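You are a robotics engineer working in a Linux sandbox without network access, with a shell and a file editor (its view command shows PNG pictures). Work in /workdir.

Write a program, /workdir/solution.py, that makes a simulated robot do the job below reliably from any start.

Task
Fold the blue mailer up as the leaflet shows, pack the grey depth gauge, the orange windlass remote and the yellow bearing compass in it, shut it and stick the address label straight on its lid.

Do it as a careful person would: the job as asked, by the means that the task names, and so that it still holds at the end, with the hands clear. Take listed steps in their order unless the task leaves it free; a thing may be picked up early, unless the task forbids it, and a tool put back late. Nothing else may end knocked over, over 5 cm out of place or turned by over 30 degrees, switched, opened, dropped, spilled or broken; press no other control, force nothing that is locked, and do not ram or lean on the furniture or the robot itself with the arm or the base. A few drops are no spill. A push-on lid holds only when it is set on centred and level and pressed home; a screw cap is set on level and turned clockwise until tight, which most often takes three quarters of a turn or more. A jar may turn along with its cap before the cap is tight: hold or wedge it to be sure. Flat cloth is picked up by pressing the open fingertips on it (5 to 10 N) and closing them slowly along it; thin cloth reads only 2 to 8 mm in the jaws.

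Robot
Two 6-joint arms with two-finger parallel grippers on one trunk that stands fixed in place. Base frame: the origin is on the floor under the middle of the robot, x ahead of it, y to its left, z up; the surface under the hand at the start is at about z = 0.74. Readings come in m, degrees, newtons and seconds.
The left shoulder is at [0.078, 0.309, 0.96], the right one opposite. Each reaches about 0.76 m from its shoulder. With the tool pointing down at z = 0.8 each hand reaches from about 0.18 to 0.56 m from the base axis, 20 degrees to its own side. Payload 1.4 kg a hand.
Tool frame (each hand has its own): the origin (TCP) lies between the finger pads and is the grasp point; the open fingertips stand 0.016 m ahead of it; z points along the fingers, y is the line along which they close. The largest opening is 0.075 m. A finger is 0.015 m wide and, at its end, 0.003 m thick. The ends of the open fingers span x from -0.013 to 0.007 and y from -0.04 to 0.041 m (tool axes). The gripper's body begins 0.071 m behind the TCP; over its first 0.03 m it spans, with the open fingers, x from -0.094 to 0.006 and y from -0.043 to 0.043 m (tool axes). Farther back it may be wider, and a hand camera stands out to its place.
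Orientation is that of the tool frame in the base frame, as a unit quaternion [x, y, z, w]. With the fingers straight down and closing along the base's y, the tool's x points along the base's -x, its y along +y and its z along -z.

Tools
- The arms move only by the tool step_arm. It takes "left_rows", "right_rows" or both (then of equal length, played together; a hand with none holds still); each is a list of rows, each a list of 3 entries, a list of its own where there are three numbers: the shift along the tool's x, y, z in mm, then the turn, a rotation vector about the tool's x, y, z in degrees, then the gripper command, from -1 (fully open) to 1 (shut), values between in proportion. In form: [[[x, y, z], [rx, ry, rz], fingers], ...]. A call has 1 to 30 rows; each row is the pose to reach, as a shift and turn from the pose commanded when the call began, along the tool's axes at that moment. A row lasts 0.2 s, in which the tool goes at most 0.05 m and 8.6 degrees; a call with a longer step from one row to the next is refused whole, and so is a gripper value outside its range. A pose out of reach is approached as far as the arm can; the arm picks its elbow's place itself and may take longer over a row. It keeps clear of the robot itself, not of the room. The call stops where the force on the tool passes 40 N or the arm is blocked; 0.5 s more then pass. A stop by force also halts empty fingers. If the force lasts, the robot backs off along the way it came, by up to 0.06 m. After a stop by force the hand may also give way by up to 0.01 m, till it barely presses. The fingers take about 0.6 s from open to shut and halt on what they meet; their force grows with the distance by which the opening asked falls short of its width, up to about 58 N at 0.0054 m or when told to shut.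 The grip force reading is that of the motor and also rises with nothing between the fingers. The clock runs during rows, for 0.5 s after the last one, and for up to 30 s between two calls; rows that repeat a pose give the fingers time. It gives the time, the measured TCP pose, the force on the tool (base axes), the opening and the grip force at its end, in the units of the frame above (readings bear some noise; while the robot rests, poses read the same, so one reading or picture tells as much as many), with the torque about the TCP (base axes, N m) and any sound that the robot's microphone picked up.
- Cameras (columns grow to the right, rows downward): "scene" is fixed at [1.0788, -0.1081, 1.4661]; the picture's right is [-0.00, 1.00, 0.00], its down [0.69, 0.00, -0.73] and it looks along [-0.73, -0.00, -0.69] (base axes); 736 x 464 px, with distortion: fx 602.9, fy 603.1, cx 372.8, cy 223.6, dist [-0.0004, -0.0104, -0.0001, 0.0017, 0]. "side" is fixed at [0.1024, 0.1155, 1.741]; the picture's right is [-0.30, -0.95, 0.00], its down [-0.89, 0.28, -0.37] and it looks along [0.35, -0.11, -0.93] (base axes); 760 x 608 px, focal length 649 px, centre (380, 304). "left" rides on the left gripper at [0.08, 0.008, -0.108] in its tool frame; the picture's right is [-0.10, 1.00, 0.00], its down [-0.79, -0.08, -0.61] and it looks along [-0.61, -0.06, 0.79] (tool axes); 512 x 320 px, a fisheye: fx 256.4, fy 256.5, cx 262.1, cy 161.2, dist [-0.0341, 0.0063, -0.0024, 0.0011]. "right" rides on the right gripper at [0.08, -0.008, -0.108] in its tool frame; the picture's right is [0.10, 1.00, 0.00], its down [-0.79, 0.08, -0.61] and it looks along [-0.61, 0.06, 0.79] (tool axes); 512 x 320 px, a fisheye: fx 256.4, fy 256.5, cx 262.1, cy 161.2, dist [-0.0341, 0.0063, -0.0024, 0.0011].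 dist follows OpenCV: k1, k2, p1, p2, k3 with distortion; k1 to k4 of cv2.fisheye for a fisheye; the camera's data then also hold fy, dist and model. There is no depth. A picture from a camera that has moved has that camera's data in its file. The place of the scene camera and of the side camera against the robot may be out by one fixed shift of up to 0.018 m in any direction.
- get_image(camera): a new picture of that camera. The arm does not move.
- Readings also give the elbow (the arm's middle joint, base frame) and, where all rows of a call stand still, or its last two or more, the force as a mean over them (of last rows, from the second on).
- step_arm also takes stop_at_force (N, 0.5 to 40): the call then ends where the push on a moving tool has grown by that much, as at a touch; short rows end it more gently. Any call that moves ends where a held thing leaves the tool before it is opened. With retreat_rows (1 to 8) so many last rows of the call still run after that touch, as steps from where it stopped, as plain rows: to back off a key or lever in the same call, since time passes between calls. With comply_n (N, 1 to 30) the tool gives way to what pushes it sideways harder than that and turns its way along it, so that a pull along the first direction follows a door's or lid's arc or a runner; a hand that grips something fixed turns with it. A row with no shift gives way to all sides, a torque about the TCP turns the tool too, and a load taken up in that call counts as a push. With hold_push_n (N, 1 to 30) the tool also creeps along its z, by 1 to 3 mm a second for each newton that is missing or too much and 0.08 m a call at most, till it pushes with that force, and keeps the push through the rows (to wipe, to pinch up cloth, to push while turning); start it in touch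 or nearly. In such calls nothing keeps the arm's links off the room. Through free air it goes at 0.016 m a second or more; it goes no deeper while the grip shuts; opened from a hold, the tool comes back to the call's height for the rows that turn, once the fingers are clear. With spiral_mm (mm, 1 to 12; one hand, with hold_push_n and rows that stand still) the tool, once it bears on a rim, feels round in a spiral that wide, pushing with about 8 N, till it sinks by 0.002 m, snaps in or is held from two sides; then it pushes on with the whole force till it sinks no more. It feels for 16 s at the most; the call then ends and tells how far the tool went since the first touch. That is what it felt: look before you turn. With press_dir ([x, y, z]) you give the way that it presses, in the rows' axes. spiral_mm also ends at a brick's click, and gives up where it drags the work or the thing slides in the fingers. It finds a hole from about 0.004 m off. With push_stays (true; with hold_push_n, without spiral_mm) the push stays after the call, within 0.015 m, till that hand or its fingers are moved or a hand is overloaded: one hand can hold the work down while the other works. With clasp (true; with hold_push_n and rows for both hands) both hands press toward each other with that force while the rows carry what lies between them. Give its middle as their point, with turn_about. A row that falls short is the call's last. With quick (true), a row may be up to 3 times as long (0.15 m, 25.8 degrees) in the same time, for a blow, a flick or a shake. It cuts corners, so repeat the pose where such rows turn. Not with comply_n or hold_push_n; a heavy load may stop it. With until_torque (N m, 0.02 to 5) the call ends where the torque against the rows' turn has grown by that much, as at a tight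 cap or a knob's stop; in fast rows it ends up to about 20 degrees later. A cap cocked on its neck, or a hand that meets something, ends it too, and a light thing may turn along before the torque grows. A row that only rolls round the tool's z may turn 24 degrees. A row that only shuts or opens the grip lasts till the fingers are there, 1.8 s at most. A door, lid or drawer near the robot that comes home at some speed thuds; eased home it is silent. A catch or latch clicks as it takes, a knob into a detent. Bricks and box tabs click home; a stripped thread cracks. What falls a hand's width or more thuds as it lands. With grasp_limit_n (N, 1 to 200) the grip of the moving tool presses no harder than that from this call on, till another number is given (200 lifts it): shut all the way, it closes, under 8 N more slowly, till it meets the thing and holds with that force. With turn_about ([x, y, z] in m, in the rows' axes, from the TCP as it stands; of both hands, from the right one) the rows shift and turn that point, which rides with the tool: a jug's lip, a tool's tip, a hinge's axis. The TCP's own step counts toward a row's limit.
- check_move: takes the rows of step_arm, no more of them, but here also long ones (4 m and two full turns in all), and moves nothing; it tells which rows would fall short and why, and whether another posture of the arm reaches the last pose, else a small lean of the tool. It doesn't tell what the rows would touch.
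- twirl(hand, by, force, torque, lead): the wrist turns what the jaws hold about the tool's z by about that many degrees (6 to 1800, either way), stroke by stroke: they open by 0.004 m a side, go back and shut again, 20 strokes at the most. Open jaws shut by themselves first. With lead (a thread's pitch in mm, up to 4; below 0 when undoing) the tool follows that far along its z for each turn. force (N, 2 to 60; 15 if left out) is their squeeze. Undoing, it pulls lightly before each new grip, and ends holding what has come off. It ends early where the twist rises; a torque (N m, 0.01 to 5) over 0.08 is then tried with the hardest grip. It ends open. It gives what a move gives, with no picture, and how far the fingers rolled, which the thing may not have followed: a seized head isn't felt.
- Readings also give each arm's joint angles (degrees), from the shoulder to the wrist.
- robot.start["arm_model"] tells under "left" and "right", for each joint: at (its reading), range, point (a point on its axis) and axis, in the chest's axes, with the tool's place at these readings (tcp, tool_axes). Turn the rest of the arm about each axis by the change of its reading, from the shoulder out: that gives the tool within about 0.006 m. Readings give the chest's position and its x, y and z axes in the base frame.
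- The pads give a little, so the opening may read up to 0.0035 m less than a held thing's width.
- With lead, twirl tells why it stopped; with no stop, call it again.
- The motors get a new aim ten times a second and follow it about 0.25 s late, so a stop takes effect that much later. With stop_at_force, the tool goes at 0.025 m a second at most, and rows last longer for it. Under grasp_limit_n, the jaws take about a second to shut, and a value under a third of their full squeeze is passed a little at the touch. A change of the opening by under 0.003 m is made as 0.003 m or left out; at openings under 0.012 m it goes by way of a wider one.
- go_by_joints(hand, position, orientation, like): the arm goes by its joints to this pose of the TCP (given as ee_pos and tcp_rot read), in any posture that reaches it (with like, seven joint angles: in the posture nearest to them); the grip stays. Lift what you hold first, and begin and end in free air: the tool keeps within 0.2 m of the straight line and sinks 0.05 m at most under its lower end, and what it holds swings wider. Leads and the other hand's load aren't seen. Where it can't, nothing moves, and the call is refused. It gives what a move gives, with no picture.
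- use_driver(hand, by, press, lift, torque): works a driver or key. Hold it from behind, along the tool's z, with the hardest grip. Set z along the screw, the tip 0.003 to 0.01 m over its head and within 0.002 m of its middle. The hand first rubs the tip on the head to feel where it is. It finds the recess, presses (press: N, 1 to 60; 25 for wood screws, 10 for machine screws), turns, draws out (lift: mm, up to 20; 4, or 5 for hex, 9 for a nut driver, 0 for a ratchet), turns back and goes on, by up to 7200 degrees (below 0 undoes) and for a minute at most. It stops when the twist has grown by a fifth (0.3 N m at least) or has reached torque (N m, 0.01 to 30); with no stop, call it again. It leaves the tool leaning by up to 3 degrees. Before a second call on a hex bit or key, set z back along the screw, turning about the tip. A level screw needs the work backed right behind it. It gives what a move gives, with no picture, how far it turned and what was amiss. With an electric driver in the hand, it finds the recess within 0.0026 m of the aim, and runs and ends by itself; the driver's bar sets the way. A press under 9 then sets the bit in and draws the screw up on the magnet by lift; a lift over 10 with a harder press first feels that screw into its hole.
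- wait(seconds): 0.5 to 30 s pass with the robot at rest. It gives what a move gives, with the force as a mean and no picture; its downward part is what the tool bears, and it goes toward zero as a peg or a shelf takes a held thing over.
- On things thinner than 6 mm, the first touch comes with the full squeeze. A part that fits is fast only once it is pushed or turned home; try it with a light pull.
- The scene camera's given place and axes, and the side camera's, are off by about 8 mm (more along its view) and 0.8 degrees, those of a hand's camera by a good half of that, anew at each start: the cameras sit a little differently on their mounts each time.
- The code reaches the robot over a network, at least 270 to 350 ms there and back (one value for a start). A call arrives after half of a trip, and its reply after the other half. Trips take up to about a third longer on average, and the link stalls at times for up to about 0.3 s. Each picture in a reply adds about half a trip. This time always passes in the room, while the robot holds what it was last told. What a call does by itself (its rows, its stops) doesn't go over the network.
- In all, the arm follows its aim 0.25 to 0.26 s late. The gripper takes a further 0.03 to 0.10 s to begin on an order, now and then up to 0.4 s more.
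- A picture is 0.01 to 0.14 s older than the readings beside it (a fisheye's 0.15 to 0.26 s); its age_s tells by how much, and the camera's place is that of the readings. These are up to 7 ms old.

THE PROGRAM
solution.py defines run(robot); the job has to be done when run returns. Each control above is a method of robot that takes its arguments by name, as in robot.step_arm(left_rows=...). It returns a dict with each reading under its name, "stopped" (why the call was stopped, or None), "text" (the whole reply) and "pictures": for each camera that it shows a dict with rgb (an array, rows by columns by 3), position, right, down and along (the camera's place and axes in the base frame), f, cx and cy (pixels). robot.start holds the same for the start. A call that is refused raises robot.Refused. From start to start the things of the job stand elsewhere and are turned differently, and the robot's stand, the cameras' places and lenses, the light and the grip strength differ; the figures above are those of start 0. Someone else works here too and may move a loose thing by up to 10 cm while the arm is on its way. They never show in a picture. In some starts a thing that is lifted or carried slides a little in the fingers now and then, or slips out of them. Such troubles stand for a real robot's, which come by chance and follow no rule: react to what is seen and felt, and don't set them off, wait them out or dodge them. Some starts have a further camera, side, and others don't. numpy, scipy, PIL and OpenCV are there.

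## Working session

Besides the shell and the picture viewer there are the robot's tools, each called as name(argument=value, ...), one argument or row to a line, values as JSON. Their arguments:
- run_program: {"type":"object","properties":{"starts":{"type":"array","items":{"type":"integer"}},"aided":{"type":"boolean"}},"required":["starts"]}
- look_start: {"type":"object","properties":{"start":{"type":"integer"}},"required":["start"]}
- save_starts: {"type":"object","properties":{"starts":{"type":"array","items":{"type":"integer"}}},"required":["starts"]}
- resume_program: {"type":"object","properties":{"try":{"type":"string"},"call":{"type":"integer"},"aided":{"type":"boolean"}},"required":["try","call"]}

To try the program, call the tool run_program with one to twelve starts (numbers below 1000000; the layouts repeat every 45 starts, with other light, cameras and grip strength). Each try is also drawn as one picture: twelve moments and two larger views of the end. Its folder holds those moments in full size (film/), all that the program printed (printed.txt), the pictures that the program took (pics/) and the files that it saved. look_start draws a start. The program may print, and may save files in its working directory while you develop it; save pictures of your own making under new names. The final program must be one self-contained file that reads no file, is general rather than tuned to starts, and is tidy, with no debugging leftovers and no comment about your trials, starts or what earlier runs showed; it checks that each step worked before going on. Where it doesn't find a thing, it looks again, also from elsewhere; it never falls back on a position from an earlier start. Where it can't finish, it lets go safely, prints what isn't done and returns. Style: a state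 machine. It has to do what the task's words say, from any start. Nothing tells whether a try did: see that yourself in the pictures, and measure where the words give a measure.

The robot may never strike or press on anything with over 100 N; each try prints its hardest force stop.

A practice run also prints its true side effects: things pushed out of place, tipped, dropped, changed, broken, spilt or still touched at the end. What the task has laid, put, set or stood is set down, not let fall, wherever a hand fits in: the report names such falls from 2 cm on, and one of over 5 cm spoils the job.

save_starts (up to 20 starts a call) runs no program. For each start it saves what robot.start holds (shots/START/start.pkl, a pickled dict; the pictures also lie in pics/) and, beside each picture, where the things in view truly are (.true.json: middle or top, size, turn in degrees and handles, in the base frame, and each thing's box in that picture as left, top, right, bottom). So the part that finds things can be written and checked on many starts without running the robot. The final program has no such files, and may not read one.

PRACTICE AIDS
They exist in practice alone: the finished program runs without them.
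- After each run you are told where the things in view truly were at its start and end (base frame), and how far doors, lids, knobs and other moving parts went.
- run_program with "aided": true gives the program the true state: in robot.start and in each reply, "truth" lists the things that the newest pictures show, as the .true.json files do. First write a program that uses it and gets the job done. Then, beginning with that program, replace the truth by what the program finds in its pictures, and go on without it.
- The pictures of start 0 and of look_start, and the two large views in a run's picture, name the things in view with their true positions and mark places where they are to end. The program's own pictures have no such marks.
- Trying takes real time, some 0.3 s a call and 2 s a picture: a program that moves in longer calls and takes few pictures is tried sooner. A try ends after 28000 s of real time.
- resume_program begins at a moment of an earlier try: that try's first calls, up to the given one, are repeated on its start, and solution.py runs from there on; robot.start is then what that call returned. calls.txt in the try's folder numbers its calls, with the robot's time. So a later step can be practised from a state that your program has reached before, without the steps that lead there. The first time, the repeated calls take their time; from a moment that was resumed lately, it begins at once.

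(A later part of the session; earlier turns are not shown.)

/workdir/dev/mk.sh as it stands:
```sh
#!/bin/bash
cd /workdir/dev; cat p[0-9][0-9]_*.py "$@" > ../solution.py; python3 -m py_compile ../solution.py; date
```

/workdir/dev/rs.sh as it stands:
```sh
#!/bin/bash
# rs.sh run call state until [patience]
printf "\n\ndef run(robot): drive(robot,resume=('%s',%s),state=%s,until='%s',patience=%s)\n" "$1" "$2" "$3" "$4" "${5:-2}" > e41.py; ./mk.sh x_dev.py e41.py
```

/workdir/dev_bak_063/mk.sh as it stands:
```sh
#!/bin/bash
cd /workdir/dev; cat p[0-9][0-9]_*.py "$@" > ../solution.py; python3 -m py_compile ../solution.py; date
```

```bash
cd /workdir/dev; cat p56_lid.py p70_job.py
```

```text
# ---------------------------------------------------------------- ways to close the lid

TUCK_LEVER = 0.044


def squeeze(states, name, along, out, lean, cant, flip):
    """Folds a wing far over with one fingertip while the other finger lies behind the lid."""
    flip, touch, base = sign(flip), [name, 'lid'], Flap(states[0].folded({name: 0}), name)
    local = turn(Y, cant) @ turn(Z, lean) @ turn(Y, 90) @ leaning(90 * flip)
    lead = 0.0005 - 0.0055 * np.tanh(local[..., 0, 0] * 20)

    def step(state, clear=0.0, wider=0.0):
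        flap, angle = Flap(state, name), state.folds[name]
        contact = flap.point(along, out, -CARD / 2 - clear)
        height = (contact - base.frame[:3, 3]) @ base.axes[:, 2]
        opening = np.maximum((height + CARD / 2 + 0.002) / abs(local[..., 2, 1]) - 0.003 * (angle < 90), 0.006) + wider
        side = flip * (opening / 2 + 0.003 * (angle < 90) - wider / 2)
        pose = tool_at(base.axes @ local, contact, vector(lead, side, TIP))
        force = state.efforts[name] * flap.moment / out * math.sin(math.radians(angle)) * (clear == 0)
        return Step(pose, opening, scaled(-base.axes[:, 0], force), contact, state, touch)

    first, last = states[0], states[-1]
    free = step(last, 0.001, 0.014)
    return Manoeuvre(
        margins=[(Flap(first, name).inside(along, out) - 0.008) / 0.005], liking=-(cant / 40) ** 2,
        hover=[step(first, 0.022)], enter=[step(first, 0.005)], fold=[step(state) for state in states[1:-1]],
        leave=[step(last), free, Step(backed_off(free.pose, 0.06), free.opening, card=last, touch=touch)])


def shut(mailer, along, reach, first_tilt, lean, flip):
    """One fingertip on the tuck tips the lid over. With the other one on the lid, reach from its front, it then bends
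    the tuck in and leads it behind the front wall, and that other one presses the lid home."""
    flip, rest, start, touch = sign(flip), mailer.folds['tuck'], mailer.folds['lid'], ['tuck', 'lid']
    over = max(50, start + 1)
    states = bending(mailer, {'lid': max(20, start + 0.5), 'tuck': rest + 9}, {'lid': over, 'tuck': rest + 15},
                     *({'lid': over + k, 'tuck': max(angle, rest + 16)} for k, angle in enumerate((76, 88, 98, 107, 115), 1)),
                     {'lid': 59}, {'lid': 63, 'tuck': 114}, {'lid': 67, 'tuck': 111})
    count = sum(state.folds['tuck'] < rest + 15.5 for state in states)

    def tips(state, clear=0.0):
        lid = Flap(state, 'lid')
        return Flap(state, 'tuck').point(along, TUCK_LEVER, -CARD / 2 - clear), lid.point(along, lid.length - reach, -CARD / 2 - clear)

    def jaws(state):
        chord = np.subtract(*tips(state)) @ mailer.place[:3, :3]
        return np.degrees(np.arctan2(-chord[..., 2], -chord[..., 0])), size(chord)

    def held(tilt, opening, point, finger):
        rotation = mailer.place[:3, :3] @ turn(Y, -tilt) @ leaning(90 * flip, 0, lean)
        return tool_at(rotation, point, vector(corner(lean), finger * flip * (opening / 2 + 0.0005), TIP))

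    def tipping(state, clear=0.0):
        share, (tilt, opening) = (state.folds['lid'] - start) / (over - start), jaws(states[count - 1])
        contact, opening = tips(state, clear + 0.002 * (1 - share))[0], 0.02 + share * (opening - 0.02)
        force = 2.0 * (clear == 0) * Flap(state, 'tuck').axes[:, 2]
        return Step(held(first_tilt + share * (tilt - 3 - first_tilt), opening, contact, 1), opening, force, contact, state, touch)

    def leading(state):
        (front, rear), (tilt, opening), lid, tuck = tips(state), jaws(state), Flap(state, 'lid'), Flap(state, 'tuck')
        bend = 0.9 * state.efforts['tuck'] * tuck.moment / TUCK_LEVER * tuck.axes[:, 2]
        closing = cross(front - lid.point(along, 0), bend) @ -lid.axes[:, 1]
        bear = scaled(lid.axes[:, 2], np.maximum(state.efforts['lid'] * lid.moment - closing, 0) / (lid.length - reach))
        return Step(held(tilt, opening, front, 1), opening, bend + bear, front, state, touch, opening - 0.0005, cross(rear - front, bear))

    def pressing(angle, tilt, opening, force, clear=0.0):
        state = mailer.folded({'lid': angle, 'tuck': 176 - 0.95 * angle})
        contact = tips(state, clear)[1]
        return Step(held(tilt, opening, contact, -1), opening, force * Flap(state, 'lid').axes[:, 2], contact, state, touch)

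    tilt, opening = jaws(states[-1])
    return Manoeuvre(
        liking=-(lean / 60) ** 2 - (along / 0.05) ** 2 - (first_tilt / 60) ** 2 - ((reach - 0.035) / 0.03) ** 2, snug=0.3,
        hover=[tipping(mailer, 0.02)], enter=[tipping(mailer, 0.004)], tip=[tipping(state) for state in states[:count]],
        lead=[leading(state) for state in states[count:]],
        press=[pressing(68, tilt - 8, opening + 0.008, 3), pressing(70, 18, 0.066, 3), pressing(80, 10, 0.07, 4), pressing(91, 4, 0.07, 5)],
        leave=[pressing(90, 4, 0.07, 0, clear) for clear in (0.003, 0.035)])


def backstop(states, along, *angles):
    """Stands the shut fingers on the table behind the back wall, so that the mailer cannot be pushed away."""
    rotation = leaning(*angles)
    rim = (FINGER_RIM - (0, 0, TIP)) @ np.swapaxes(rotation, -1, -2)
    rise = -rim[..., 2].min(-1)
    ahead = np.where(rim[..., 2] + rise[..., None] < 0.072, -rim[..., 0], -1).max(-1)

    def step(back=0.001, up=0.0, force=0.0, card=None):
        pose = states[0].place @ tool_at(rotation, vector(0.063 + ahead + back, along, rise + up))
        return Step(pose, 0, -force * Z, card=card, touch=['back'])

    return Manoeuvre(
        margins=[(0.022 - ahead) / 0.012], liking=rotation[..., 2, 2] * -0.5 - 20 * ahead,
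        hover=[step(0.012, 0.025, card=states[0])], enter=[step(0.004, 0.004), step()], shut=[],
        work=[step(force=12, card=state) for state in states], leave=[step(), step(0.012, 0.03, card=states[-1])])


# ---------------------------------------------------------------- the job

LABELLING = [(-0.028, 0.028), (-100, 100), (0, 40), EITHER, EITHER, (8, 40)]


class Job(Hands):
    """The states of the job. Each either finds its work done or does one step of it, and names the next state."""

    def __init__(self, robot):
        super().__init__(robot)
        self.places = {}  # of the board, the leaflet, the label and the items that are not packed
        self.packed, self.front_top = [], 148
        self.grip = None  # the tool's pose in the frame of what it carries

    def note(self, name, place):
        """Keeps a thing's place, and the hands away from it."""
        self.places[name] = place
        if name == 'board':
            foot = on_table(spot_of(place) - (0, 0, 180 * round(yaw_of(place) / 180)))
            self.places[name] = shift(0, 0, BOARD_TOP - TABLE) @ foot
            self.room.add(name, foot, (*BOARD.half, BOARD_TOP - TABLE))
            self.room.add('basket', foot @ shift(0.07, 0.25, 0), (0.23, 0.15, 0.1))
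        elif name == 'leaflet':
            self.room.add(name, place @ shift(-0.003, 0, 0) @ LEAFLET_BOX, (0.1, 0.23, 0.16))
        elif name == 'label':
            self.room.add('feeder', on_table(spot_of(place @ shift(FEEDER[0], 0, 0))), (0.06, 0.06, FEEDER_TOP - TABLE))
            self.room.add(name, place, (*LABEL.half, 0.001))
        else:
            self.room.add(name, place, (*ITEMS[name].half, ITEMS[name].height))

    def ground_at(self, place):
        """The level and the shades of what an item would lie on there."""
        if (abs(carry(inverse(self.places['board']), place[:3, 3])[:2]) < BOARD.half).all():
            return BOARD_TOP, ('green',)
        if depth_inside('floor', carry(inverse(self.mailer.place), place[:3, 3])) > 0:
            return TABLE + CARD, ('blue',)
        return TABLE, GROUND

    def sight(self, name, views):
        """Looks for a thing where it was, and then everywhere; tells whether the views show it."""
        shape, level = {'board': (BOARD, BOARD_TOP), 'label': (LABEL, FEEDER_TOP)}.get(name) or (ITEMS[name], BOARD_TOP)
        for place in [self.places[name], None] if name in self.places else [None]:
            place, other = search(views, shape, level)[0] if place is None else place.copy(), None
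            if name in ITEMS:
                place[2, 3], other = self.ground_at(place)
            place, match = refine(views, shape, place, (0.01, 0.01, 10), self.random, card=self.mailer.frames(),
                                  other=('dark', 'wood') if name == 'label' else other)
            if match > 0.42:
                self.note(name, place)
                return True
        return False

    def seek_out(self, name, hand):
        """Looks for a thing from near by, and if need be from other places."""
        for wander in (0, 0.04, 0.1, 0.2):
            point = self.places[name][:3, 3] + wander * unit(self.random.normal(size=3) * (1, 1, 0))
            if self.sight(name, [self.behold(hand, point)] + (self.eyes.views(*self.eyes.fixed) if wander else [])):
                return
        raise Setback(f'the {name} is not to be seen')

    def approach(self, name, errand):
        """Takes a hand to the start of its errand at a loose thing, looks at that again, and gives the manoeuvre."""
        first, before = errand()['hover'][0], self.places[name]
        self.travel(errand.hand, first.pose, first.told)
        seen = self.sight(name, self.eyes.views(errand.hand, 'scene'))
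        way, angle = apart(before, self.places[name])
        if not seen or way > 0.012 or angle > 10:
            raise Setback(f'the {name} is not where it was')
        self.room.remove(name)
        steps = errand()
        self.motion.move(errand.hand, steps['hover'])
        self.motion.settle([errand.hand])
        return steps

    def survey(self):
        self.find_blank()
        self.calibrate()
        return 'find the things'

    def find_things(self):
        middle = self.mailer.place[:3, 3]
        near = [self.behold(hand, middle + (0.17, 0.22 * s, 0), unit(2 * X - Z)) for hand, s in SIDE.items()]
        views = self.look(near + self.eyes.views(*self.eyes.fixed)).views
        leaflet, score = search(views[:2], LEAFLET, TABLE, 0.003, 2, yaws=(-14, 15),
                                region=(middle[0] + 0.22, middle[0] + 0.55, middle[1] - 0.45, middle[1] + 0.45))
        if score > 0.45:
            self.note('leaflet', leaflet)
        for name in ('board', 'label', *ITEMS):
            if not self.sight(name, views):
                raise Setback(f'the {name} is not to be seen')
        self.wish = vector(0.385, min(self.places['board'][1, 3] - 0.34, -0.06), 5)
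        return 'crease the flaps'

    def crease_flaps(self):
        """Creases the inner walls, so that a finger fits under them, and stands the back ears up."""
        folds = self.mailer.folds
        inners = [side + ' inner' for side in SIDE if folds[side + ' inner'] < 9]
        ears = sorted((side + ' back ear' for side in ('right', 'left') if folds[side + ' back ear'] < 76), key=lambda name: -folds[name])
        for name in inners:
            if not ears or (folds[ears[0]] < 6 and self.choose(self.pinching(name, (-0.012, 0.012)))[0] > TIGHT):
                self.pinch(name, (-0.012, 0.012))
                return 'crease the flaps'
        if not ears:
            return 'lift the back'
        if folds[ears[0]] < 6:
            self.pinch(max(ears, key=lambda name: min(self.choose(self.pinching(name, (0.075, 0.104)))[0], ROOMY)), (0.075, 0.104))
        else:
            self.push_over(ears[0], (0.075, 0.104), 148, 15)
        return 'crease the flaps'

    def hoisting(self, tops, end=None):
        return [option for top in tops for side in ('right', 'left')
                for option in self.cranking(side + ' back ear', 'back', [top], BACK_EAR_GRIP, [side], end)]

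    def lift_back(self):
        """Creases the back wall, which lifts the lid off the table."""
        back = self.mailer.folds['back']
        if back > 41:
            return 'fold the front'
        self.crank_over('back', self.hoisting([90, 84] if back > 18 else [90, 84, 58]), dict.fromkeys(['back'] + self.handles(), 3))
        return 'lift the back'

    def fold_front(self):
        front = self.mailer.folds['front']
        if front > 85.5:
            return 'fold the ears'
        if front < 17:
            self.pinch('front', (-0.085, 0.085))
        else:
            self.front_top = min(self.front_top + (88 - front) / 0.6, 156) if front > 70 else 148
            self.push_over('front', (-0.085, 0.085), self.front_top, 21)
        return 'fold the front'

    def fold_ears(self):
        for name in [side + part for part in (' front ear', ' back ear') for side in ('right', 'left')]:
            angle, along = self.mailer.folds[name], (-0.112, -0.085) if 'front' in name else (0.085, 0.112)
            if not 76 < angle < 97:
                options = self.cranking(name, name, [147 if angle < 90 else 86], [along, (0.02, 0.045), (-130, 130), EITHER],
                                        hands_for(name), 85)
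                self.crank_over(name, options, {name: 3}, 25)
                return 'fold the ears'
        return 'lock the walls'

    def hoist_back(self):
        """One hand raises the back wall by its ear and holds it, so that the other can roll the far side wall in."""
        top = 89.5 - 0.4 * self.mailer.folds['lid']
        options = [[hoist, self.raising(side, {'back': 90}), self.rolling(side, {'back': 90, side + ' outer': 45})]
                   for hoist, in self.hoisting([top], top) for side in [OTHER[hoist.hand]]]
        options.sort(key=lambda option: -self.mailer.folds[option[1].hand + ' outer'] // 25)
        worker, steps = self.begin(options, self.bearing_down(), dict.fromkeys(['back'] + self.handles(), 3))
        hand, last = worker.hand, steps['work'][-1]
        self.grasp(hand, steps, 200)
        self.unsure = {'back': (30, 90)}
        self.motion.move(hand, steps['work'])
        hold = Step(last.pose, CARD, -8 * Z, told=0, moment=last.moment)
        self.motion.move(hand, [hold] * 2)
        self.mailer = self.mailer.folded({'back': 88})
        self.let_go()
        self.look(self.eyes.views(OTHER[hand], 'scene'), doubts={'back': 3, 'lid': 3})
        if self.mailer.folds['back'] < 84:
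            raise Setback('the back wall is not upright')
        self.hoist, self.unsure = (hand, hold, steps['leave']), {}
        return 'lock the walls'

    def lock_walls(self):
        if self.locked:
            self.wish = vector(0.37, min(self.places['board'][1, 3] - 0.23, 0), 0)
        if len(self.locked) == 2:
            return 'fetch an item'
        if not self.locked and not self.hoist:
            return 'hoist the back'
        side = OTHER[self.locked[0] if self.locked else self.hoist[0]]
        outer, top, inner = (self.mailer.folds[name] for name in wall_parts(side))
        if outer > 82 and top + inner > 165:
            self.seat_side(side)
        elif outer > 30:
            self.roll_side(side)
        elif inner < 42:
            self.raise_side(side)
        else:
            options = self.cranking(side + ' inner', side + ' outer', (86, 72), INNER_GRIP, [side])
            self.crank_over(side + ' outer', options, {side + ' inner': 3}, 25)
        return 'lock the walls'

    @property
    def item(self):
        """The item that is to be packed next."""
        return next((name for name in ITEMS if name not in self.packed), None)

    def laying(self, grip, cant, spin):
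        shape = ITEMS[self.item]
        slot = self.mailer.place @ shift(*SLOTS[self.item], CARD) @ frame(turn(Z, spin if shape.turns == 1 else 90 + 90 * sign(spin)))
        return lay(self.mailer, shape, slot, grip, cant)

    def fetch_item(self):
        name = self.item
        if name is None:
            return 'fold the lid flaps'
        self.park('right')
        self.seek_out(name, 'left')
        self.room.remove(name)
        shape, round_one = ITEMS[name], ITEMS[name].turns == 1
        along = 0.4 * shape.half[0] * (not round_one)
        bounds = [(-along, along), (-45, 45), EITHER, (-180, 180) if round_one else (-32, 32), (-8, 8)]

        def taking(place, *p):
            return take(self.mailer, shape, place, item_grip(shape, *p[:3]), *p[3:])

        def packing(*p):
            return fetching(taking(self.places[name], *p[:5]), self.laying(item_grip(shape, *p[:3]), *p[5:]))

        def nudging(times):
            def build(face, offset, length, *p):
                after, steps = nudge(self.mailer, shape, self.places[name], face, offset, length, *p[:3])
                low = moved_balls(shift(0, 0, 0.02) @ after, item_balls(shape) - (0, 0, 0.009, 0))
                steps.margins = [self.room.gaps(low).min(-1) / 0.004 + 1]
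                return fetching(steps, taking(nudge(self.mailer, shape, self.places[name], face, offset, times * length, *p[:3])[0], *p[3:]))
            return Errand('left', build, [(0, 3.99), (-0.75, 0.75), (0.015, 0.04)] + ANY_LEAN + bounds)

        if self.choose(either(SIDE, lambda *p: taking(self.places[name], *p), bounds))[0] < 0.3:
            pusher = self.roomiest(map(nudging, (1, 2, 3)), self.parked('right'), 0.2)
            if pusher.margin > 0.05:
                steps = self.approach(name, pusher)
                self.motion.move('left', steps['enter'] + steps['work'] + steps['leave'], speed=0.006)
                self.note(name, nudge(self.mailer, shape, self.places[name], *pusher.numbers[:6])[0])
                return 'fetch an item'
        worker = self.prepare(either(SIDE, packing, bounds + [(-12, 12), (-180, 180)]))[0]
        self.park(OTHER[worker.hand])
        steps = self.approach(name, worker)
        self.grasp(worker.hand, steps, 25, 2 * shape.half[1] - 0.008)
        self.carrier, self.grip = worker.hand, item_grip(shape, *worker.numbers[:3])
        self.motion.move(worker.hand, steps['lift'], speed=0.015)
        return 'lay the item'

    def lay_item(self):
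        name, hand = self.item, self.carrier
        shape = ITEMS[name]
        if self.arms[hand].opening < 2 * shape.half[1] - 0.008:
            self.carrier = None
            print(f'The {name} has slipped out of the fingers.')
            return 'fetch an item'
        self.park(OTHER[hand])
        worker = self.plan(Errand(hand, lambda *p: self.laying(self.grip, *p), [(-12, 12), (-180, 180)]), self.posture(OTHER[hand]))
        steps = self.arrive(worker, held=moved_balls(inverse(self.grip), item_balls(shape)))
        self.motion.move(hand, steps['lower'], speed=0.012)
        self.carrier, self.places[name] = None, steps['lower'][-1].pose @ inverse(self.grip)
        self.motion.move(hand, steps['leave'], speed=0.012, slips=3)
        self.places[name] = shift(0, 0, CARD) @ on_table(spot_of(self.places[name]))
        if not self.sight(name, self.eyes.views(hand)):
            self.seek_out(name, hand)
        if self.ground_at(self.places[name])[1] == ('blue',):
            self.room.remove(name)
            self.packed.append(name)
        return 'fetch an item'

    def fold_lid_flaps(self):
        folds = self.mailer.folds
        for name in ('right wing', 'left wing'):
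            if folds[name] < 35:
                options = self.cranking(name, name, (110, 98), [(0.15, 0.235), (0.015, 0.048), (-100, 100), EITHER], [name.split()[0]], gap=0.018)
                self.crank_over(name, options, {name: 3, 'lid': 3})
                return 'fold the lid flaps'
            if folds[name] < 83:
                self.squeeze_over(name, 158)
                return 'fold the lid flaps'
        if folds['tuck'] > 36:
            return 'shut the lid'
        options = self.cranking('tuck', 'tuck', (90, 80), [(-0.08, 0.08), (0.012, 0.05), (-110, 110), EITHER], SIDE, gap=0.018)
        self.crank_over('tuck', options, {'tuck': 3, 'lid': 3})
        return 'fold the lid flaps'

    def labelling(self):
        def build(across, askew, pitch, flip, about, slope):
            shut = self.mailer.folded({'lid': 90, 'tuck': 90})
            steps = fetching(peel(shut, self.places['label'], across, askew, pitch, flip),
                             apply_label(shut, label_grip(across, askew, pitch, flip), pitch, about, slope))
            steps.liking = steps.liking - (pitch / 50) ** 2 - (askew / 150) ** 2
            return steps

        self.room.remove('label')
        return Errand('right', build, LABELLING)

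    def shut_lid(self):
        """One hand stands behind the mailer while the other one shuts it."""
        lid, tuck = self.mailer.folds['lid'], self.mailer.folds['tuck']
        if lid > 84 and tuck > 80:
            return 'peel the label'
        if lid > 56 and lid + tuck < 165:
            return 'open the lid'

        def backing(worker):
            states, along = self.states_of(worker), worker.numbers[0]
            return [Errand(OTHER[worker.hand], lambda *p: backstop(states(), *p), [(along - 0.012, along + 0.012)] + ANY_LEAN)]

        def shutting(*p):
            return shut(self.mailer if lid < 56 else self.mailer.folded({'lid': 50, 'tuck': 60}), *p)

        options = either(SIDE, shutting, [(-0.03, 0.03), (0.022, 0.04), (-15, 20), (-40, 40), EITHER])
        worker, steps = self.begin([option + [self.labelling()] for option in options], backing, {'tuck': 2, 'lid': 3})
        hand, self.unsure = worker.hand, {'lid': (0, 92), 'tuck': (40, 110)}
        self.motion.move(hand, steps['enter'], speed=0.012, grasp_limit_n=200)
        self.motion.move(hand, steps['tip'], speed=0.008)
        self.mailer = steps['tip'][-1].card
        self.motion.follow({hand: steps['lead']}, 0.003, speed=0.005, slips=3)
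        self.mailer = self.mailer.folded({'lid': 88, 'tuck': 92})
        self.motion.move(hand, steps['press'], speed=0.006, rate=3, slips=3)
        self.motion.wait(10)
        self.motion.move(hand, steps['leave'], speed=0.01)
        self.let_go()
        self.check_lid()
        return 'shut the lid'

    def check_lid(self):
        """Looks at the mailer's front from both sides, where a tuck that has missed its place would stand out."""
        front = carry(self.mailer.place, (-0.07, 0, 0.05))
        views = [self.behold(hand, front, turned(self.mailer.place, unit(-SIDE[hand] * Y - 0.8 * Z))) for hand in SIDE]
        guesses = [self.mailer.folded({'lid': lid, 'tuck': tuck}) for lid in range(50, 91, 4) for tuck in (45, 55, 65, 176 - 0.95 * lid)]
        self.mailer = guesses[coverage(self.look(views, 0.005, 2).views, guesses).argmax()]
        self.look(views, doubts={'lid': 4, 'tuck': 5 * (self.mailer.folds['tuck'] < 70)})
        self.unsure = {}

    def open_lid(self):
        """Lifts a lid that has come down with its tuck outside."""
        options = self.cranking('tuck', 'lid', [40], [(-0.08, 0.08), (0.012, 0.05), (-130, 130), EITHER], SIDE, 40, 0.018)
        worker, steps = self.begin(options, doubts={'lid': 3, 'tuck': 3})
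        self.grasp(worker.hand, steps)
        self.unsure = {'lid': (30, 92)}
        self.motion.move(worker.hand, steps['work'] + steps['leave'], speed=0.01, slips=3)
        self.verify(worker.hand, {'lid': 40})
        return 'shut the lid'

    def peel_label(self):
        self.park('left')
        self.seek_out('label', 'right')
        worker = self.prepare([[self.labelling()]])[0]
        steps = self.approach('label', worker)
        self.motion.move('right', steps['enter'], speed=0.01)
        self.motion.settle(['right'])
        self.motion.move('right', steps['shut'], grasp_limit_n=200)
        self.motion.move('right', steps['lift'], speed=0.006)
        self.carrier, self.grip = 'right', worker.numbers[:4]
        return 'lay the label'

    def lay_label(self):
        pitch = self.grip[2]
        worker = self.plan(Errand('right', lambda *p: apply_label(self.mailer, label_grip(*self.grip), pitch, *p), LABELLING[4:]),
                           self.posture('left'))
        held = moved_balls(inverse(label_point(-pitch) @ label_grip(*self.grip)), vector([0, 0.03, 0.03], [0, -0.02, 0.02], 0, 0.015))
        self.travel('right', shift(0, 0, 0.04) @ worker()['hover'][0].pose, 0, held, settle=False)
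        self.look([self.behold('left', carry(self.mailer.place, LABEL_SPOT), -Y), self.eyes.view('scene')])
        steps = worker()
        self.motion.move('right', steps['hover'])
        self.motion.settle(['right'])
        self.motion.move('right', steps['lower'], speed=0.006)
        self.carrier = None
        self.motion.move('right', [step for step in steps['leave'] for _ in range(2)], speed=0.006, slips=3)
        return 'press the label'

    def press_label(self):
        self.park('left')
        spot = self.mailer.place @ shift(*LABEL_SPOT)
        views = self.look([self.behold('right', spot[:3, 3]), self.eyes.view('scene')]).views
        place, match = refine(views, LABEL, self.mailer.place @ shift(*LABEL_SPOT), (0.02, 0.02, 15), self.random, other=('blue',))
        if match < 0.42:
            raise Setback('the label is not on the lid')
        on_lid = inverse(self.mailer.place) @ place
        worker, steps = self.begin(either(('right', 'left'), lambda *p: dab(self.mailer, self.mailer.place @ on_lid, *p), [EITHER, (-30, 30)]))
        self.motion.move(worker.hand, steps['work'] + steps['leave'], speed=0.012)
        self.unsure = {'lid': (50, 92)}
        self.verify(worker.hand, {})
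        return 'clear away'

    def clear_away(self):
        for hand in SIDE:
            self.park(hand)
        return 'done'


# state: (what it does, how often it may be entered)
STATES = {
    'survey': (Job.survey, 4),
    'find the things': (Job.find_things, 4),
    'crease the flaps': (Job.crease_flaps, 18),
    'lift the back': (Job.lift_back, 8),
    'fold the front': (Job.fold_front, 14),
    'fold the ears': (Job.fold_ears, 10),
    'hoist the back': (Job.hoist_back, 6),
    'lock the walls': (Job.lock_walls, 24),
    'fetch an item': (Job.fetch_item, 20),
    'lay the item': (Job.lay_item, 12),
    'fold the lid flaps': (Job.fold_lid_flaps, 14),
    'shut the lid': (Job.shut_lid, 10),
    'open the lid': (Job.open_lid, 3),
    'peel the label': (Job.peel_label, 5),
    'lay the label': (Job.lay_label, 4),
    'press the label': (Job.press_label, 4),
    'clear away': (Job.clear_away, 3),
}
```

```bash
cd /workdir/dev; cat x_dev.py; ./rs.sh 065_start5 860 None 'done' 1
```

```text
# ---- development harness
import sys, pickle, glob, os, time, traceback, collections
np.set_printoptions(precision=3,suppress=True,linewidth=200)
SHORT=lambda n:n.replace('blue mailer ','').replace('lid wing','wing').replace('wall top','top').replace(' wall','').replace('lid tuck','tuck').replace('tuck flap','tuck')
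ABB=lambda k:k.replace('right ','R').replace('left ','L').replace(' ear','E').replace('front','fr').replace('back','bk')
class Spy:
    def __init__(s,robot,n=0): s.r=robot; s.n=n; s.truth={}; s.log=[]; s.job=None; s.fresh={}
    def __getattr__(s,k):
        a=getattr(s.r,k)
        if k in('start','Refused') or not callable(a): return a
        def f(**kw):
            try: r=a(**kw)
            finally: s.n+=1
            if k=='get_image':
                for t in r.get('truth') or []: s.truth[t['name']]=t; s.fresh[t['name']]=s.n
                s.log.append(dict(n=s.n,cam=kw['camera'],truth=r.get('truth'),state=freeze(s.job)))
            elif r.get('stopped') or any(w in r.get('text','') for w in('out of reach','sound','click','heard')): P('  !!',s.n,r.get('stopped'),[l[:150] for l in r['text'].split('\n') if not l.startswith(('left_','right_','chest','time','stopped'))])
            return r
        return f
LINES=[]
def P(*a): LINES.append(' '.join(str(x) for x in a))
def freeze(j):
    def plain(o):
        if isinstance(o,dict): return {k:plain(v) for k,v in o.items() if k not in('robot','pictures','truth','arm_model','random','letting_go','step','hoist')}
        if isinstance(o,(list,tuple)): return type(o)(plain(v) for v in o)
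        if type(o).__name__=='View': return dict(__cls='View',**{k:v for k,v in o.__dict__.items() if k in('size','focal','centre','fisheye','dist','nominal','camera')})
        if type(o).__name__ in('Arm','Motion','Eyes','Room','Mailer','Linkage') or o is j: return dict(__cls=type(o).__name__,**plain({k:v for k,v in o.__dict__.items() if not(k=='arms' and o is not j)}))
        if isinstance(o,np.ndarray): return o.copy()
        return o
    return plain(j)
def thaw(d,robot,cls=None):
    def build(o):
        if isinstance(o,dict) and '__cls' in o:
            x=object.__new__((cls or Dev) if o is d else globals()[o['__cls']]); x.__dict__.update({k:build(v) for k,v in o.items() if k!='__cls'}); return x
        if isinstance(o,dict): return {k:build(v) for k,v in o.items()}
        if isinstance(o,(list,tuple)): return type(o)(build(v) for v in o)
        return o.copy() if isinstance(o,np.ndarray) else o
    j=build(d)
    for a in j.arms.values(): a.step=None
    for v in getattr(j.eyes,'last',{}).values(): v.mask=np.zeros(v.size[::-1],np.uint8)
    j.motion.arms=j.eyes.arms=j.arms; j.motion.robot=j.eyes.robot=robot; j.random=np.random.default_rng(1); j.letting_go=None; j.hoist=None
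    for k,v in DEFAULTS.items(): j.__dict__.setdefault(k,copy.copy(v))
    return j
DEFAULTS={'cramped':False}
def true_folds(j): return {SHORT(t['name']):t['now'] for t in j.motion.robot.truth.values() if 'now' in t}
def brief(F): return ' '.join('%s=%.0f'%(ABB(k),v) for k,v in F.items() if abs(v)>=1.5 and not 88.5<v<91.5 or k in('lid',) and abs(v)>1.5)
def errs(j):
    T=true_folds(j); F=j.motion.robot.fresh
    return ' '.join('%s %.0f/%.0f'%(ABB(k),j.mailer.folds[k],v) for k,v in T.items() if abs(v-j.mailer.folds[k])>2.5 and k.split()[-1] not in('top',) and not(k.split()[0] in j.locked and 'inner' in k))
def tr(j,n):
    t=j.motion.robot.truth.get({'label':'address label'}.get(n,n))
    return '%s yaw %.0f tilt %.0f'%(t['centre'],t['yaw'],t['tilt']) if t else '-'
def sp(p): return '(%.3f %.3f %.0f)'%tuple(p)
class Dev(Job):
    def choose(s,options,hold=None):
        t=time.process_time(); r=super().choose(options,hold)
        P('  choose %.1f'%r[0],r[1].hand[0],r[1].numbers.round(3).tolist(),s.margins(r[1].hand,r[1].build(*r[1].numbers[:,None]))[0].round(1) if r[0]<.7 else '',*(('help %.1f'%r[2].margin,r[2].numbers.round(2).tolist()) if r[2] else ()),'%.0fs'%(time.process_time()-t)); return r
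    def station(s,errands):
        t=time.process_time(); r=super().station(errands); P('  station %.1f'%r[0],sp(r[1]),errands[0].hand[0],'%.0fs'%(time.process_time()-t)); return r
    def slide(s,spot):
        r=super().slide(spot); P('  slide',r,sp(spot),'->',sp(spot_of(s.mailer.place))); return r
    def look(s,views,*a,**k):
        f=super().look(views,*a,**k); R=k.get('ranges') or {}
        P('  ',s.motion.robot.n,'look',''.join(v.camera[0] for v in views),'q%.2f'%f.quality,sp(spot_of(s.mailer.place)),' '.join('%s=%.0f%s'%(ABB(n),f.mailer.folds[n],'' if f.shows(n) else '?') for n in R),'|',errs(s)); return f
    def sight(s,name,views):
        r=super().sight(name,views); P('  ',s.motion.robot.n,'sight',name.split()[-1],r,'%.2f'%MATCH[0],sp(spot_of(s.places[name])) if r else '',tr(s,name)); return r
    def grasp(s,hand,steps,*a):
        try: super().grasp(hand,steps,*a)
        finally:
            if steps['shut']: P('  ',s.motion.robot.n,'grasp',hand[0],'%.1f'%(1000*s.arms[hand].opening))
MATCH=[0]; _refine=refine
def refine(*a,**k):
    r=_refine(*a,**k); MATCH[0]=r[1]; return r
_wait=Motion.wait
def _spy_wait(s,seconds):
    _wait(s,seconds)
    if seconds>=3 and isinstance(s.robot,Spy) and PEEK:
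        j=s.robot.job; j.eyes.view('scene'); T=true_folds(j)
        P('  ',s.robot.n,'held',' '.join('%s=%.1f'%(ABB(n),T.get(n,-99)) for n in j.unsure),' '.join('%s op %.1f lag %.1f F %s'%(h[0],1000*a.opening,1000*apart(a.pose,a.meant)[0],a.force.round()) for h,a in s.arms.items() if a.load.any()))
Motion.wait=_spy_wait; PEEK=True
TRACED={'pinch','roll_side','seat_side','raise_side','shut_lid','lay_item','peel_label','lay_label'}
_order=Motion.order; CALLS=[]
def _spy_order(s,tool,**k):
    spy=s.robot; stack=[]; f=sys._getframe(1)
    while f: stack.append(f.f_code.co_name); f=f.f_back
    line=[fr.lineno for fr in traceback.extract_stack() if fr.name in TRACED|{'push_over','crank_over','squeeze_over'}]
    try: _order(s,tool,**k)
    finally:
        if isinstance(spy,Spy) and spy.job is not None:
            j=spy.job; free=any(w in stack for w in('travel','settle','arrive','approach','recover','verify','prepare'))
            r=dict(n=spy.n,tool=tool,stack=stack[:8],line=line,t=s.reply['time'],stopped=s.reply['stopped'],args={a:b for a,b in k.items() if 'rows' not in a},rows={h:len(k.get(h+'_rows',())) for h in SIDE},
                arms={h:dict(pose=a.pose,meant=a.meant,aim=a.aim.copy(),goal=a.goal.copy(),reading=a.reading.copy(),load=np.array(a.load),force=a.force.copy(),opening=a.opening,grip=a.grip,squeeze=a.squeeze,moment=s.reply.get(h+'_moment')) for h,a in s.arms.items()},
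                place=j.mailer.place if j.mailer else None)
            if PEEK and tool=='step_arm' and not free and (TRACED&set(stack) or 'push_over' in stack and 'front' in j.unsure):
                reply=spy.r.get_image(camera='scene'); spy.n+=1
                r['truth']=reply.get('truth'); spy.log.append(dict(n=spy.n,cam='scene',truth=r['truth'],state=freeze(j),peek=1))
            CALLS.append(r)
Motion.order=_spy_order
def stored(run,n): return pickle.load(open('/workdir/runs/%s/cp.pkl'%run,'rb'))[n]
def drive(robot,resume=None,until='done',cls=None,patience=99,state=None):
    spy=Spy(robot); cps={}
    if resume:
        first,d=stored(*resume); spy.n=resume[1]; j=thaw(d,spy,cls); state=state or first
    else: j=(cls or Dev)(spy); state='survey'
    spy.job=j; visits=collections.Counter(); hurt=False; sets=[]; times=[]
    try:
        while state not in('done',until) and visits[state]<STATES[state][1] and len(sets)<=patience:
            visits[state]+=1
            try:
                if hurt: j.recover(); hurt=False
                cps[spy.n]=(state,freeze(j)); P('#',spy.n,state,'t%.0f cpu%.0f'%(j.motion.reply['time'],time.process_time()),'|',brief(true_folds(j)))
                state=getattr(j,STATES[state][0].__name__)()
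            except Setback as e:
                w=[f.name for f in traceback.extract_tb(e.__traceback__)][1:]; P('  SETBACK',spy.n,e,'/'.join(w)); hurt=True; sets.append('%d %s: %s'%(spy.n,state,str(e)[:70]))
        if not hurt: cps[spy.n]=(state,freeze(j))
    except Exception: P(traceback.format_exc()); print(traceback.format_exc()[-900:])
    finally:
        if type(robot).__name__!='Nobody':
            pickle.dump(cps,open('cp.pkl','wb')); pickle.dump(spy.log,open('log.pkl','wb')); pickle.dump(CALLS,open('calls.pkl','wb')); open('trace.txt','w').write('\n'.join(LINES)+'\n')
            print('END',state,spy.n,'t%.0f cpu%.0f'%(j.motion.reply['time'],time.process_time()),brief(true_folds(j))); print('\n'.join(sets[:8]))
    return j,state,sets
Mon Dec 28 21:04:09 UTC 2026
```

resume_program(
  try="065_start5",
  call=860,
  aided=true,
)

```text
start 5: the program ran to its end; ended at 1845 s after 77 calls; force stops 0; side effects: ml box back is still touched; ml box flap is still touched; picture: runs/066_start5/film.png
truly, at the start (base frame, m): blue mailer middle [0.345, 0.011, 0.741], turned -67.0 degrees; grey depth gauge middle [0.619, 0.311, 0.758], turned -99.0 degrees; blue mailer inside top [0.349, 0.012, 0.743], turned -67.0 degrees; orange windlass remote middle [0.529, 0.321, 0.758], turned -92.0 degrees; yellow bearing compass middle [0.445, 0.33, 0.758], turned -96.0 degrees; address label middle [0.561, -0.291, 0.815], turned -67.0 degrees; blue mailer front wall middle [0.258, -0.027, 0.741], turned to 0.0 degrees (shut 90.0, open 0.0); blue mailer right front ear middle [0.31, -0.144, 0.741], turned to -0.0 degrees (shut 90.0, open 0.0); blue mailer right outer wall middle [0.4, -0.115, 0.741], turned to 0.0 degrees (shut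 90.0, open 0.0); blue mailer left front ear middle [0.209, 0.091, 0.741], turned to -0.0 degrees (shut 90.0, open 0.0); blue mailer right wall top middle [0.414, -0.149, 0.741], turned to 0.0 degrees (shut 90.0, open 0.0); blue mailer back wall middle [0.433, 0.048, 0.741], turned to -0.0 degrees (shut 90.0, open 0.0); blue mailer left outer wall middle [0.291, 0.136, 0.741], turned to 0.0 degrees (shut 90.0, open 0.0); blue mailer right inner wall middle [0.428, -0.183, 0.741], turned to 0.0 degrees (shut 90.0, open 0.0); blue mailer right back ear middle [0.482, -0.07, 0.741], turned to 0.0 degrees (shut 90.0, open 0.0); blue mailer left wall top middle [0.277, 0.17, 0.741], turned to 0.0 degrees (shut 90.0, open 0.0)
truly, at the end (base frame, m): blue mailer middle [0.373, 0.001, 0.741], turned -91.0 degrees; grey depth gauge middle [0.394, 0.056, 0.752], turned 178.0 degrees; blue mailer inside top [0.377, 0.001, 0.743], turned -91.0 degrees; orange windlass remote middle [0.38, 0.004, 0.752], turned 179.0 degrees; yellow bearing compass middle [0.378, -0.054, 0.752], turned -127.0 degrees; address label middle [0.561, -0.291, 0.815], turned -67.0 degrees; blue mailer tuck flap middle [0.316, 0.002, 0.865], turned to 74.3 degrees (shut 90.0, open 0.0); blue mailer back wall middle [0.434, 0.0, 0.775], turned to 90.9 degrees (shut 90.0, open 0.0); blue mailer lid middle [0.387, 0.001, 0.846], turned to 50.7 degrees (shut 90.0, open 0.0); blue mailer front wall middle [0.312, 0.002, 0.775], turned to 89.8 degrees (shut 90.0, open 0.0); blue mailer left lid wing middle [0.373, 0.093, 0.827], turned to 89.6 degrees (shut 90.0, open 0.0); blue mailer right inner wall middle [0.372, -0.095, 0.777], turned to 98.5 degrees (shut 90.0, open 0.0); blue mailer right outer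 wall middle [0.372, -0.102, 0.775], turned to 89.7 degrees (shut 90.0, open 0.0); blue mailer right lid wing middle [0.369, -0.09, 0.827], turned to 91.1 degrees (shut 90.0, open 0.0); blue mailer right wall top middle [0.372, -0.099, 0.809], turned to 80.8 degrees (shut 90.0, open 0.0); blue mailer left wall top middle [0.375, 0.101, 0.809], turned to 82.5 degrees (shut 90.0, open 0.0)
truly, parts that move: blue mailer front wall turns from 90 (shut) to 0 (open) degrees: 0 at the start, 0 to 90 on the way, 89.8 at the end; blue mailer right front ear turns from 90 (shut) to 0 (open) degrees: -0 at the start, -0 to 89.6 on the way, 89.6 at the end; blue mailer right outer wall turns from 90 (shut) to 0 (open) degrees: 0 at the start, 0 to 89.7 on the way, 89.7 at the end; blue mailer left front ear turns from 90 (shut) to 0 (open) degrees: -0 at the start, -0 to 89.6 on the way, 89.6 at the end; blue mailer right wall top turns from 90 (shut) to 0 (open) degrees: 0 at the start, 0 to 80.8 on the way, 80.8 at the end; blue mailer back wall turns from 90 (shut) to 0 (open) degrees: -0 at the start, -0 to 91.1 on the way, 90.9 at the end; blue mailer left outer wall turns from 90 (shut) to 0 (open) degrees: 0 at the start, 0 to 89.9 on the way, 89.6 at the end; blue mailer right inner wall turns from 90 (shut) to 0 (open) degrees: 0 at the start, 0 to 98.7 on the way, 98.5 at the end
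END shut the lid 937 t1844 cpu118 Ltop=82 Linner=97 Rtop=81 Rinner=98 tuck=45
867 fold the lid flaps: the mailer is not where it was
937 shut the lid: the arm fell short of a pose
```

```bash
cd /workdir/dev; cat ../runs/066_start5/trace.txt | cut -c1-260; cat tr.sh; cat cl.py; tail -30 ../runs/066_start5/calls.txt | cut -c1-200
```

```text
# 860 fold the lid flaps t1648 cpu1 | 
  choose 0.8 r [-0.034, 0.042, -25.817, 0.334]  help 0.8 [0.05, 0.02, -46.0, -0.43] 51s
  SETBACK 867 the mailer is not where it was fold_lid_flaps/crank_over/begin/arrive/look/look
   871 look rs q0.78 (0.365 0.005 -2)  | Louter 93/90
   873 look ls q0.79 (0.366 0.006 -2)  | Louter 93/90
# 873 fold the lid flaps t1700 cpu54 | Ltop=82 Linner=97 Rtop=81 Rinner=99
  choose 0.8 r [-0.043, 0.042, -25.271, 0.3]  help 0.8 [0.05, 0.02, -46.0, -0.29] 57s
   878 look ls q0.45 (0.368 0.004 -2)  | Louter 93/90
   882 grasp l 2.9
   888 look rs q0.80 (0.366 0.008 -2)  | Louter 93/90
   895 grasp r 2.1
   898 held tuck=78.0 l op 2.9 lag 4.9 F [ 0. -1. 10.] r op 2.1 lag 3.1 F [0. 0. 1.]
   902 look rs q0.68 (0.365 0.008 -1) tuck=48 | Louter 93/90 tuck 48/45
# 902 fold the lid flaps t1789 cpu113 | Ltop=82 Linner=97 Rtop=81 Rinner=99 tuck=45
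# 902 shut the lid t1789 cpu113 | Ltop=82 Linner=97 Rtop=81 Rinner=99 tuck=45
  choose 0.9 l [0.001, 0.035, 14.33, -11.649, -0.2]  help 0.9 [-0.01, 63.4, -46.69, -31.07] 4s
   909 look rs q0.65 (0.365 0.008 -1)  | Louter 93/90 tuck 48/45
   921 look ls q0.61 (0.368 0.008 -1)  | Louter 93/90
  !! 936 None ['left hand out of reach, approached as far as the arm can: row 2 (row 2: the arm would meet the other arm; short by 0.005 m and 7.0 degrees)', "left joints allow a turn about the tool's z of: [0.0, -170.0]"]
  SETBACK 937 the arm fell short of a pose shut_lid/follow/play
#!/bin/bash
# tr.sh run start from to : compact trace
awk -v a=${3:-0} -v b=${4:-99999} '{n=($1=="#"||$1=="!!"||$1=="SETBACK")?$2:$1; if(n~/^[0-9]+$/)c=n+0; if(c>=a&&c<=b)print}' /workdir/runs/$1*_start$2/trace.txt | sed 's/; the commanded pose is now.*//; s/\["[a-z]* joints allow[^]]*\]", *//; s/ (the readings are from after the stop)//; s/stopped in //; s/  */ /g' | cut -c1-${W:-160}
# cl.py RUN from to [names] : per-call log with truth
from lib import *
import sys
def calls(run): return pickle.load(open(folder(run)+'/calls.pkl','rb'))
SRC=open('/workdir/solution.py').read().split('\n')
def show(run,a,b,names=None,hands=None):
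    for c in calls(run):
        if not a<=c['n']<=b: continue
        fn=[f for f in c['stack'] if f not in('play','move','order','_spy_wait')][:1]
        s='%d %s%s'%(c['n'],fn[0][:8],c['line'][-1:] or '')
        for h,r in c['arms'].items():
            if c['rows'][h] or (hands and h in hands):
                B=inverse(c['place']); d=turned(B,carry(r['pose'],(0,0,TIP))-carry(r['meant'],(0,0,TIP)))*1000
                s+=' %s%d lag%s op%.0f F%s'%(h[0],c['rows'][h],d.round().astype(int).tolist(),1000*r['opening'],turned(B,r['force']).round().astype(int).tolist())
        if c.get('truth'):
            T={SHORT(t['name']):t['now'] for t in c['truth'] if 'now' in t}
            s+=' | '+' '.join('%s=%.0f'%(ABB(n),T[n]) for n in names or T if n in T)
            m=[t for t in c['truth'] if t['name']=='blue mailer']
            if m: s+=' @%.0f,%.0f,%.0f y%.0f'%(*(1000*np.array(m[0]['centre'])),m[0]['yaw'])
        if c['stopped']: s+=' !!'+c['stopped'][10:60]
        print(s.replace(', ',','))
if __name__=='__main__':
    N=sys.argv[4] if len(sys.argv)>4 else None
    if N in SIDE: N=[N+' outer',N+' top',N+' inner','front','back',N+' front ear',N+' back ear']
    elif N: N=N.split(',')
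    show(sys.argv[1],int(sys.argv[2]),int(sys.argv[3]),N)
908 1811.1 s get_image
909 1811.7 s get_image
910 1813.2 s step_arm
911 1814.2 s step_arm
912 1815.3 s step_arm
913 1816.4 s step_arm
914 1817.8 s step_arm
915 1818.2 s get_image
916 1819.7 s step_arm
917 1820.1 s get_image
918 1824.4 s step_arm
919 1825.5 s step_arm
920 1825.8 s get_image
921 1826.4 s get_image
922 1827.8 s step_arm
923 1828.9 s step_arm
924 1829.9 s step_arm
925 1831.0 s step_arm
926 1832.2 s step_arm
927 1832.6 s get_image
928 1837.2 s step_arm
929 1837.6 s get_image
930 1839.4 s step_arm
931 1839.8 s get_image
932 1841.0 s step_arm
933 1841.4 s get_image
934 1842.6 s step_arm
935 1843.0 s get_image
936 1844.4 s step_arm
937 1844.8 s get_image
```

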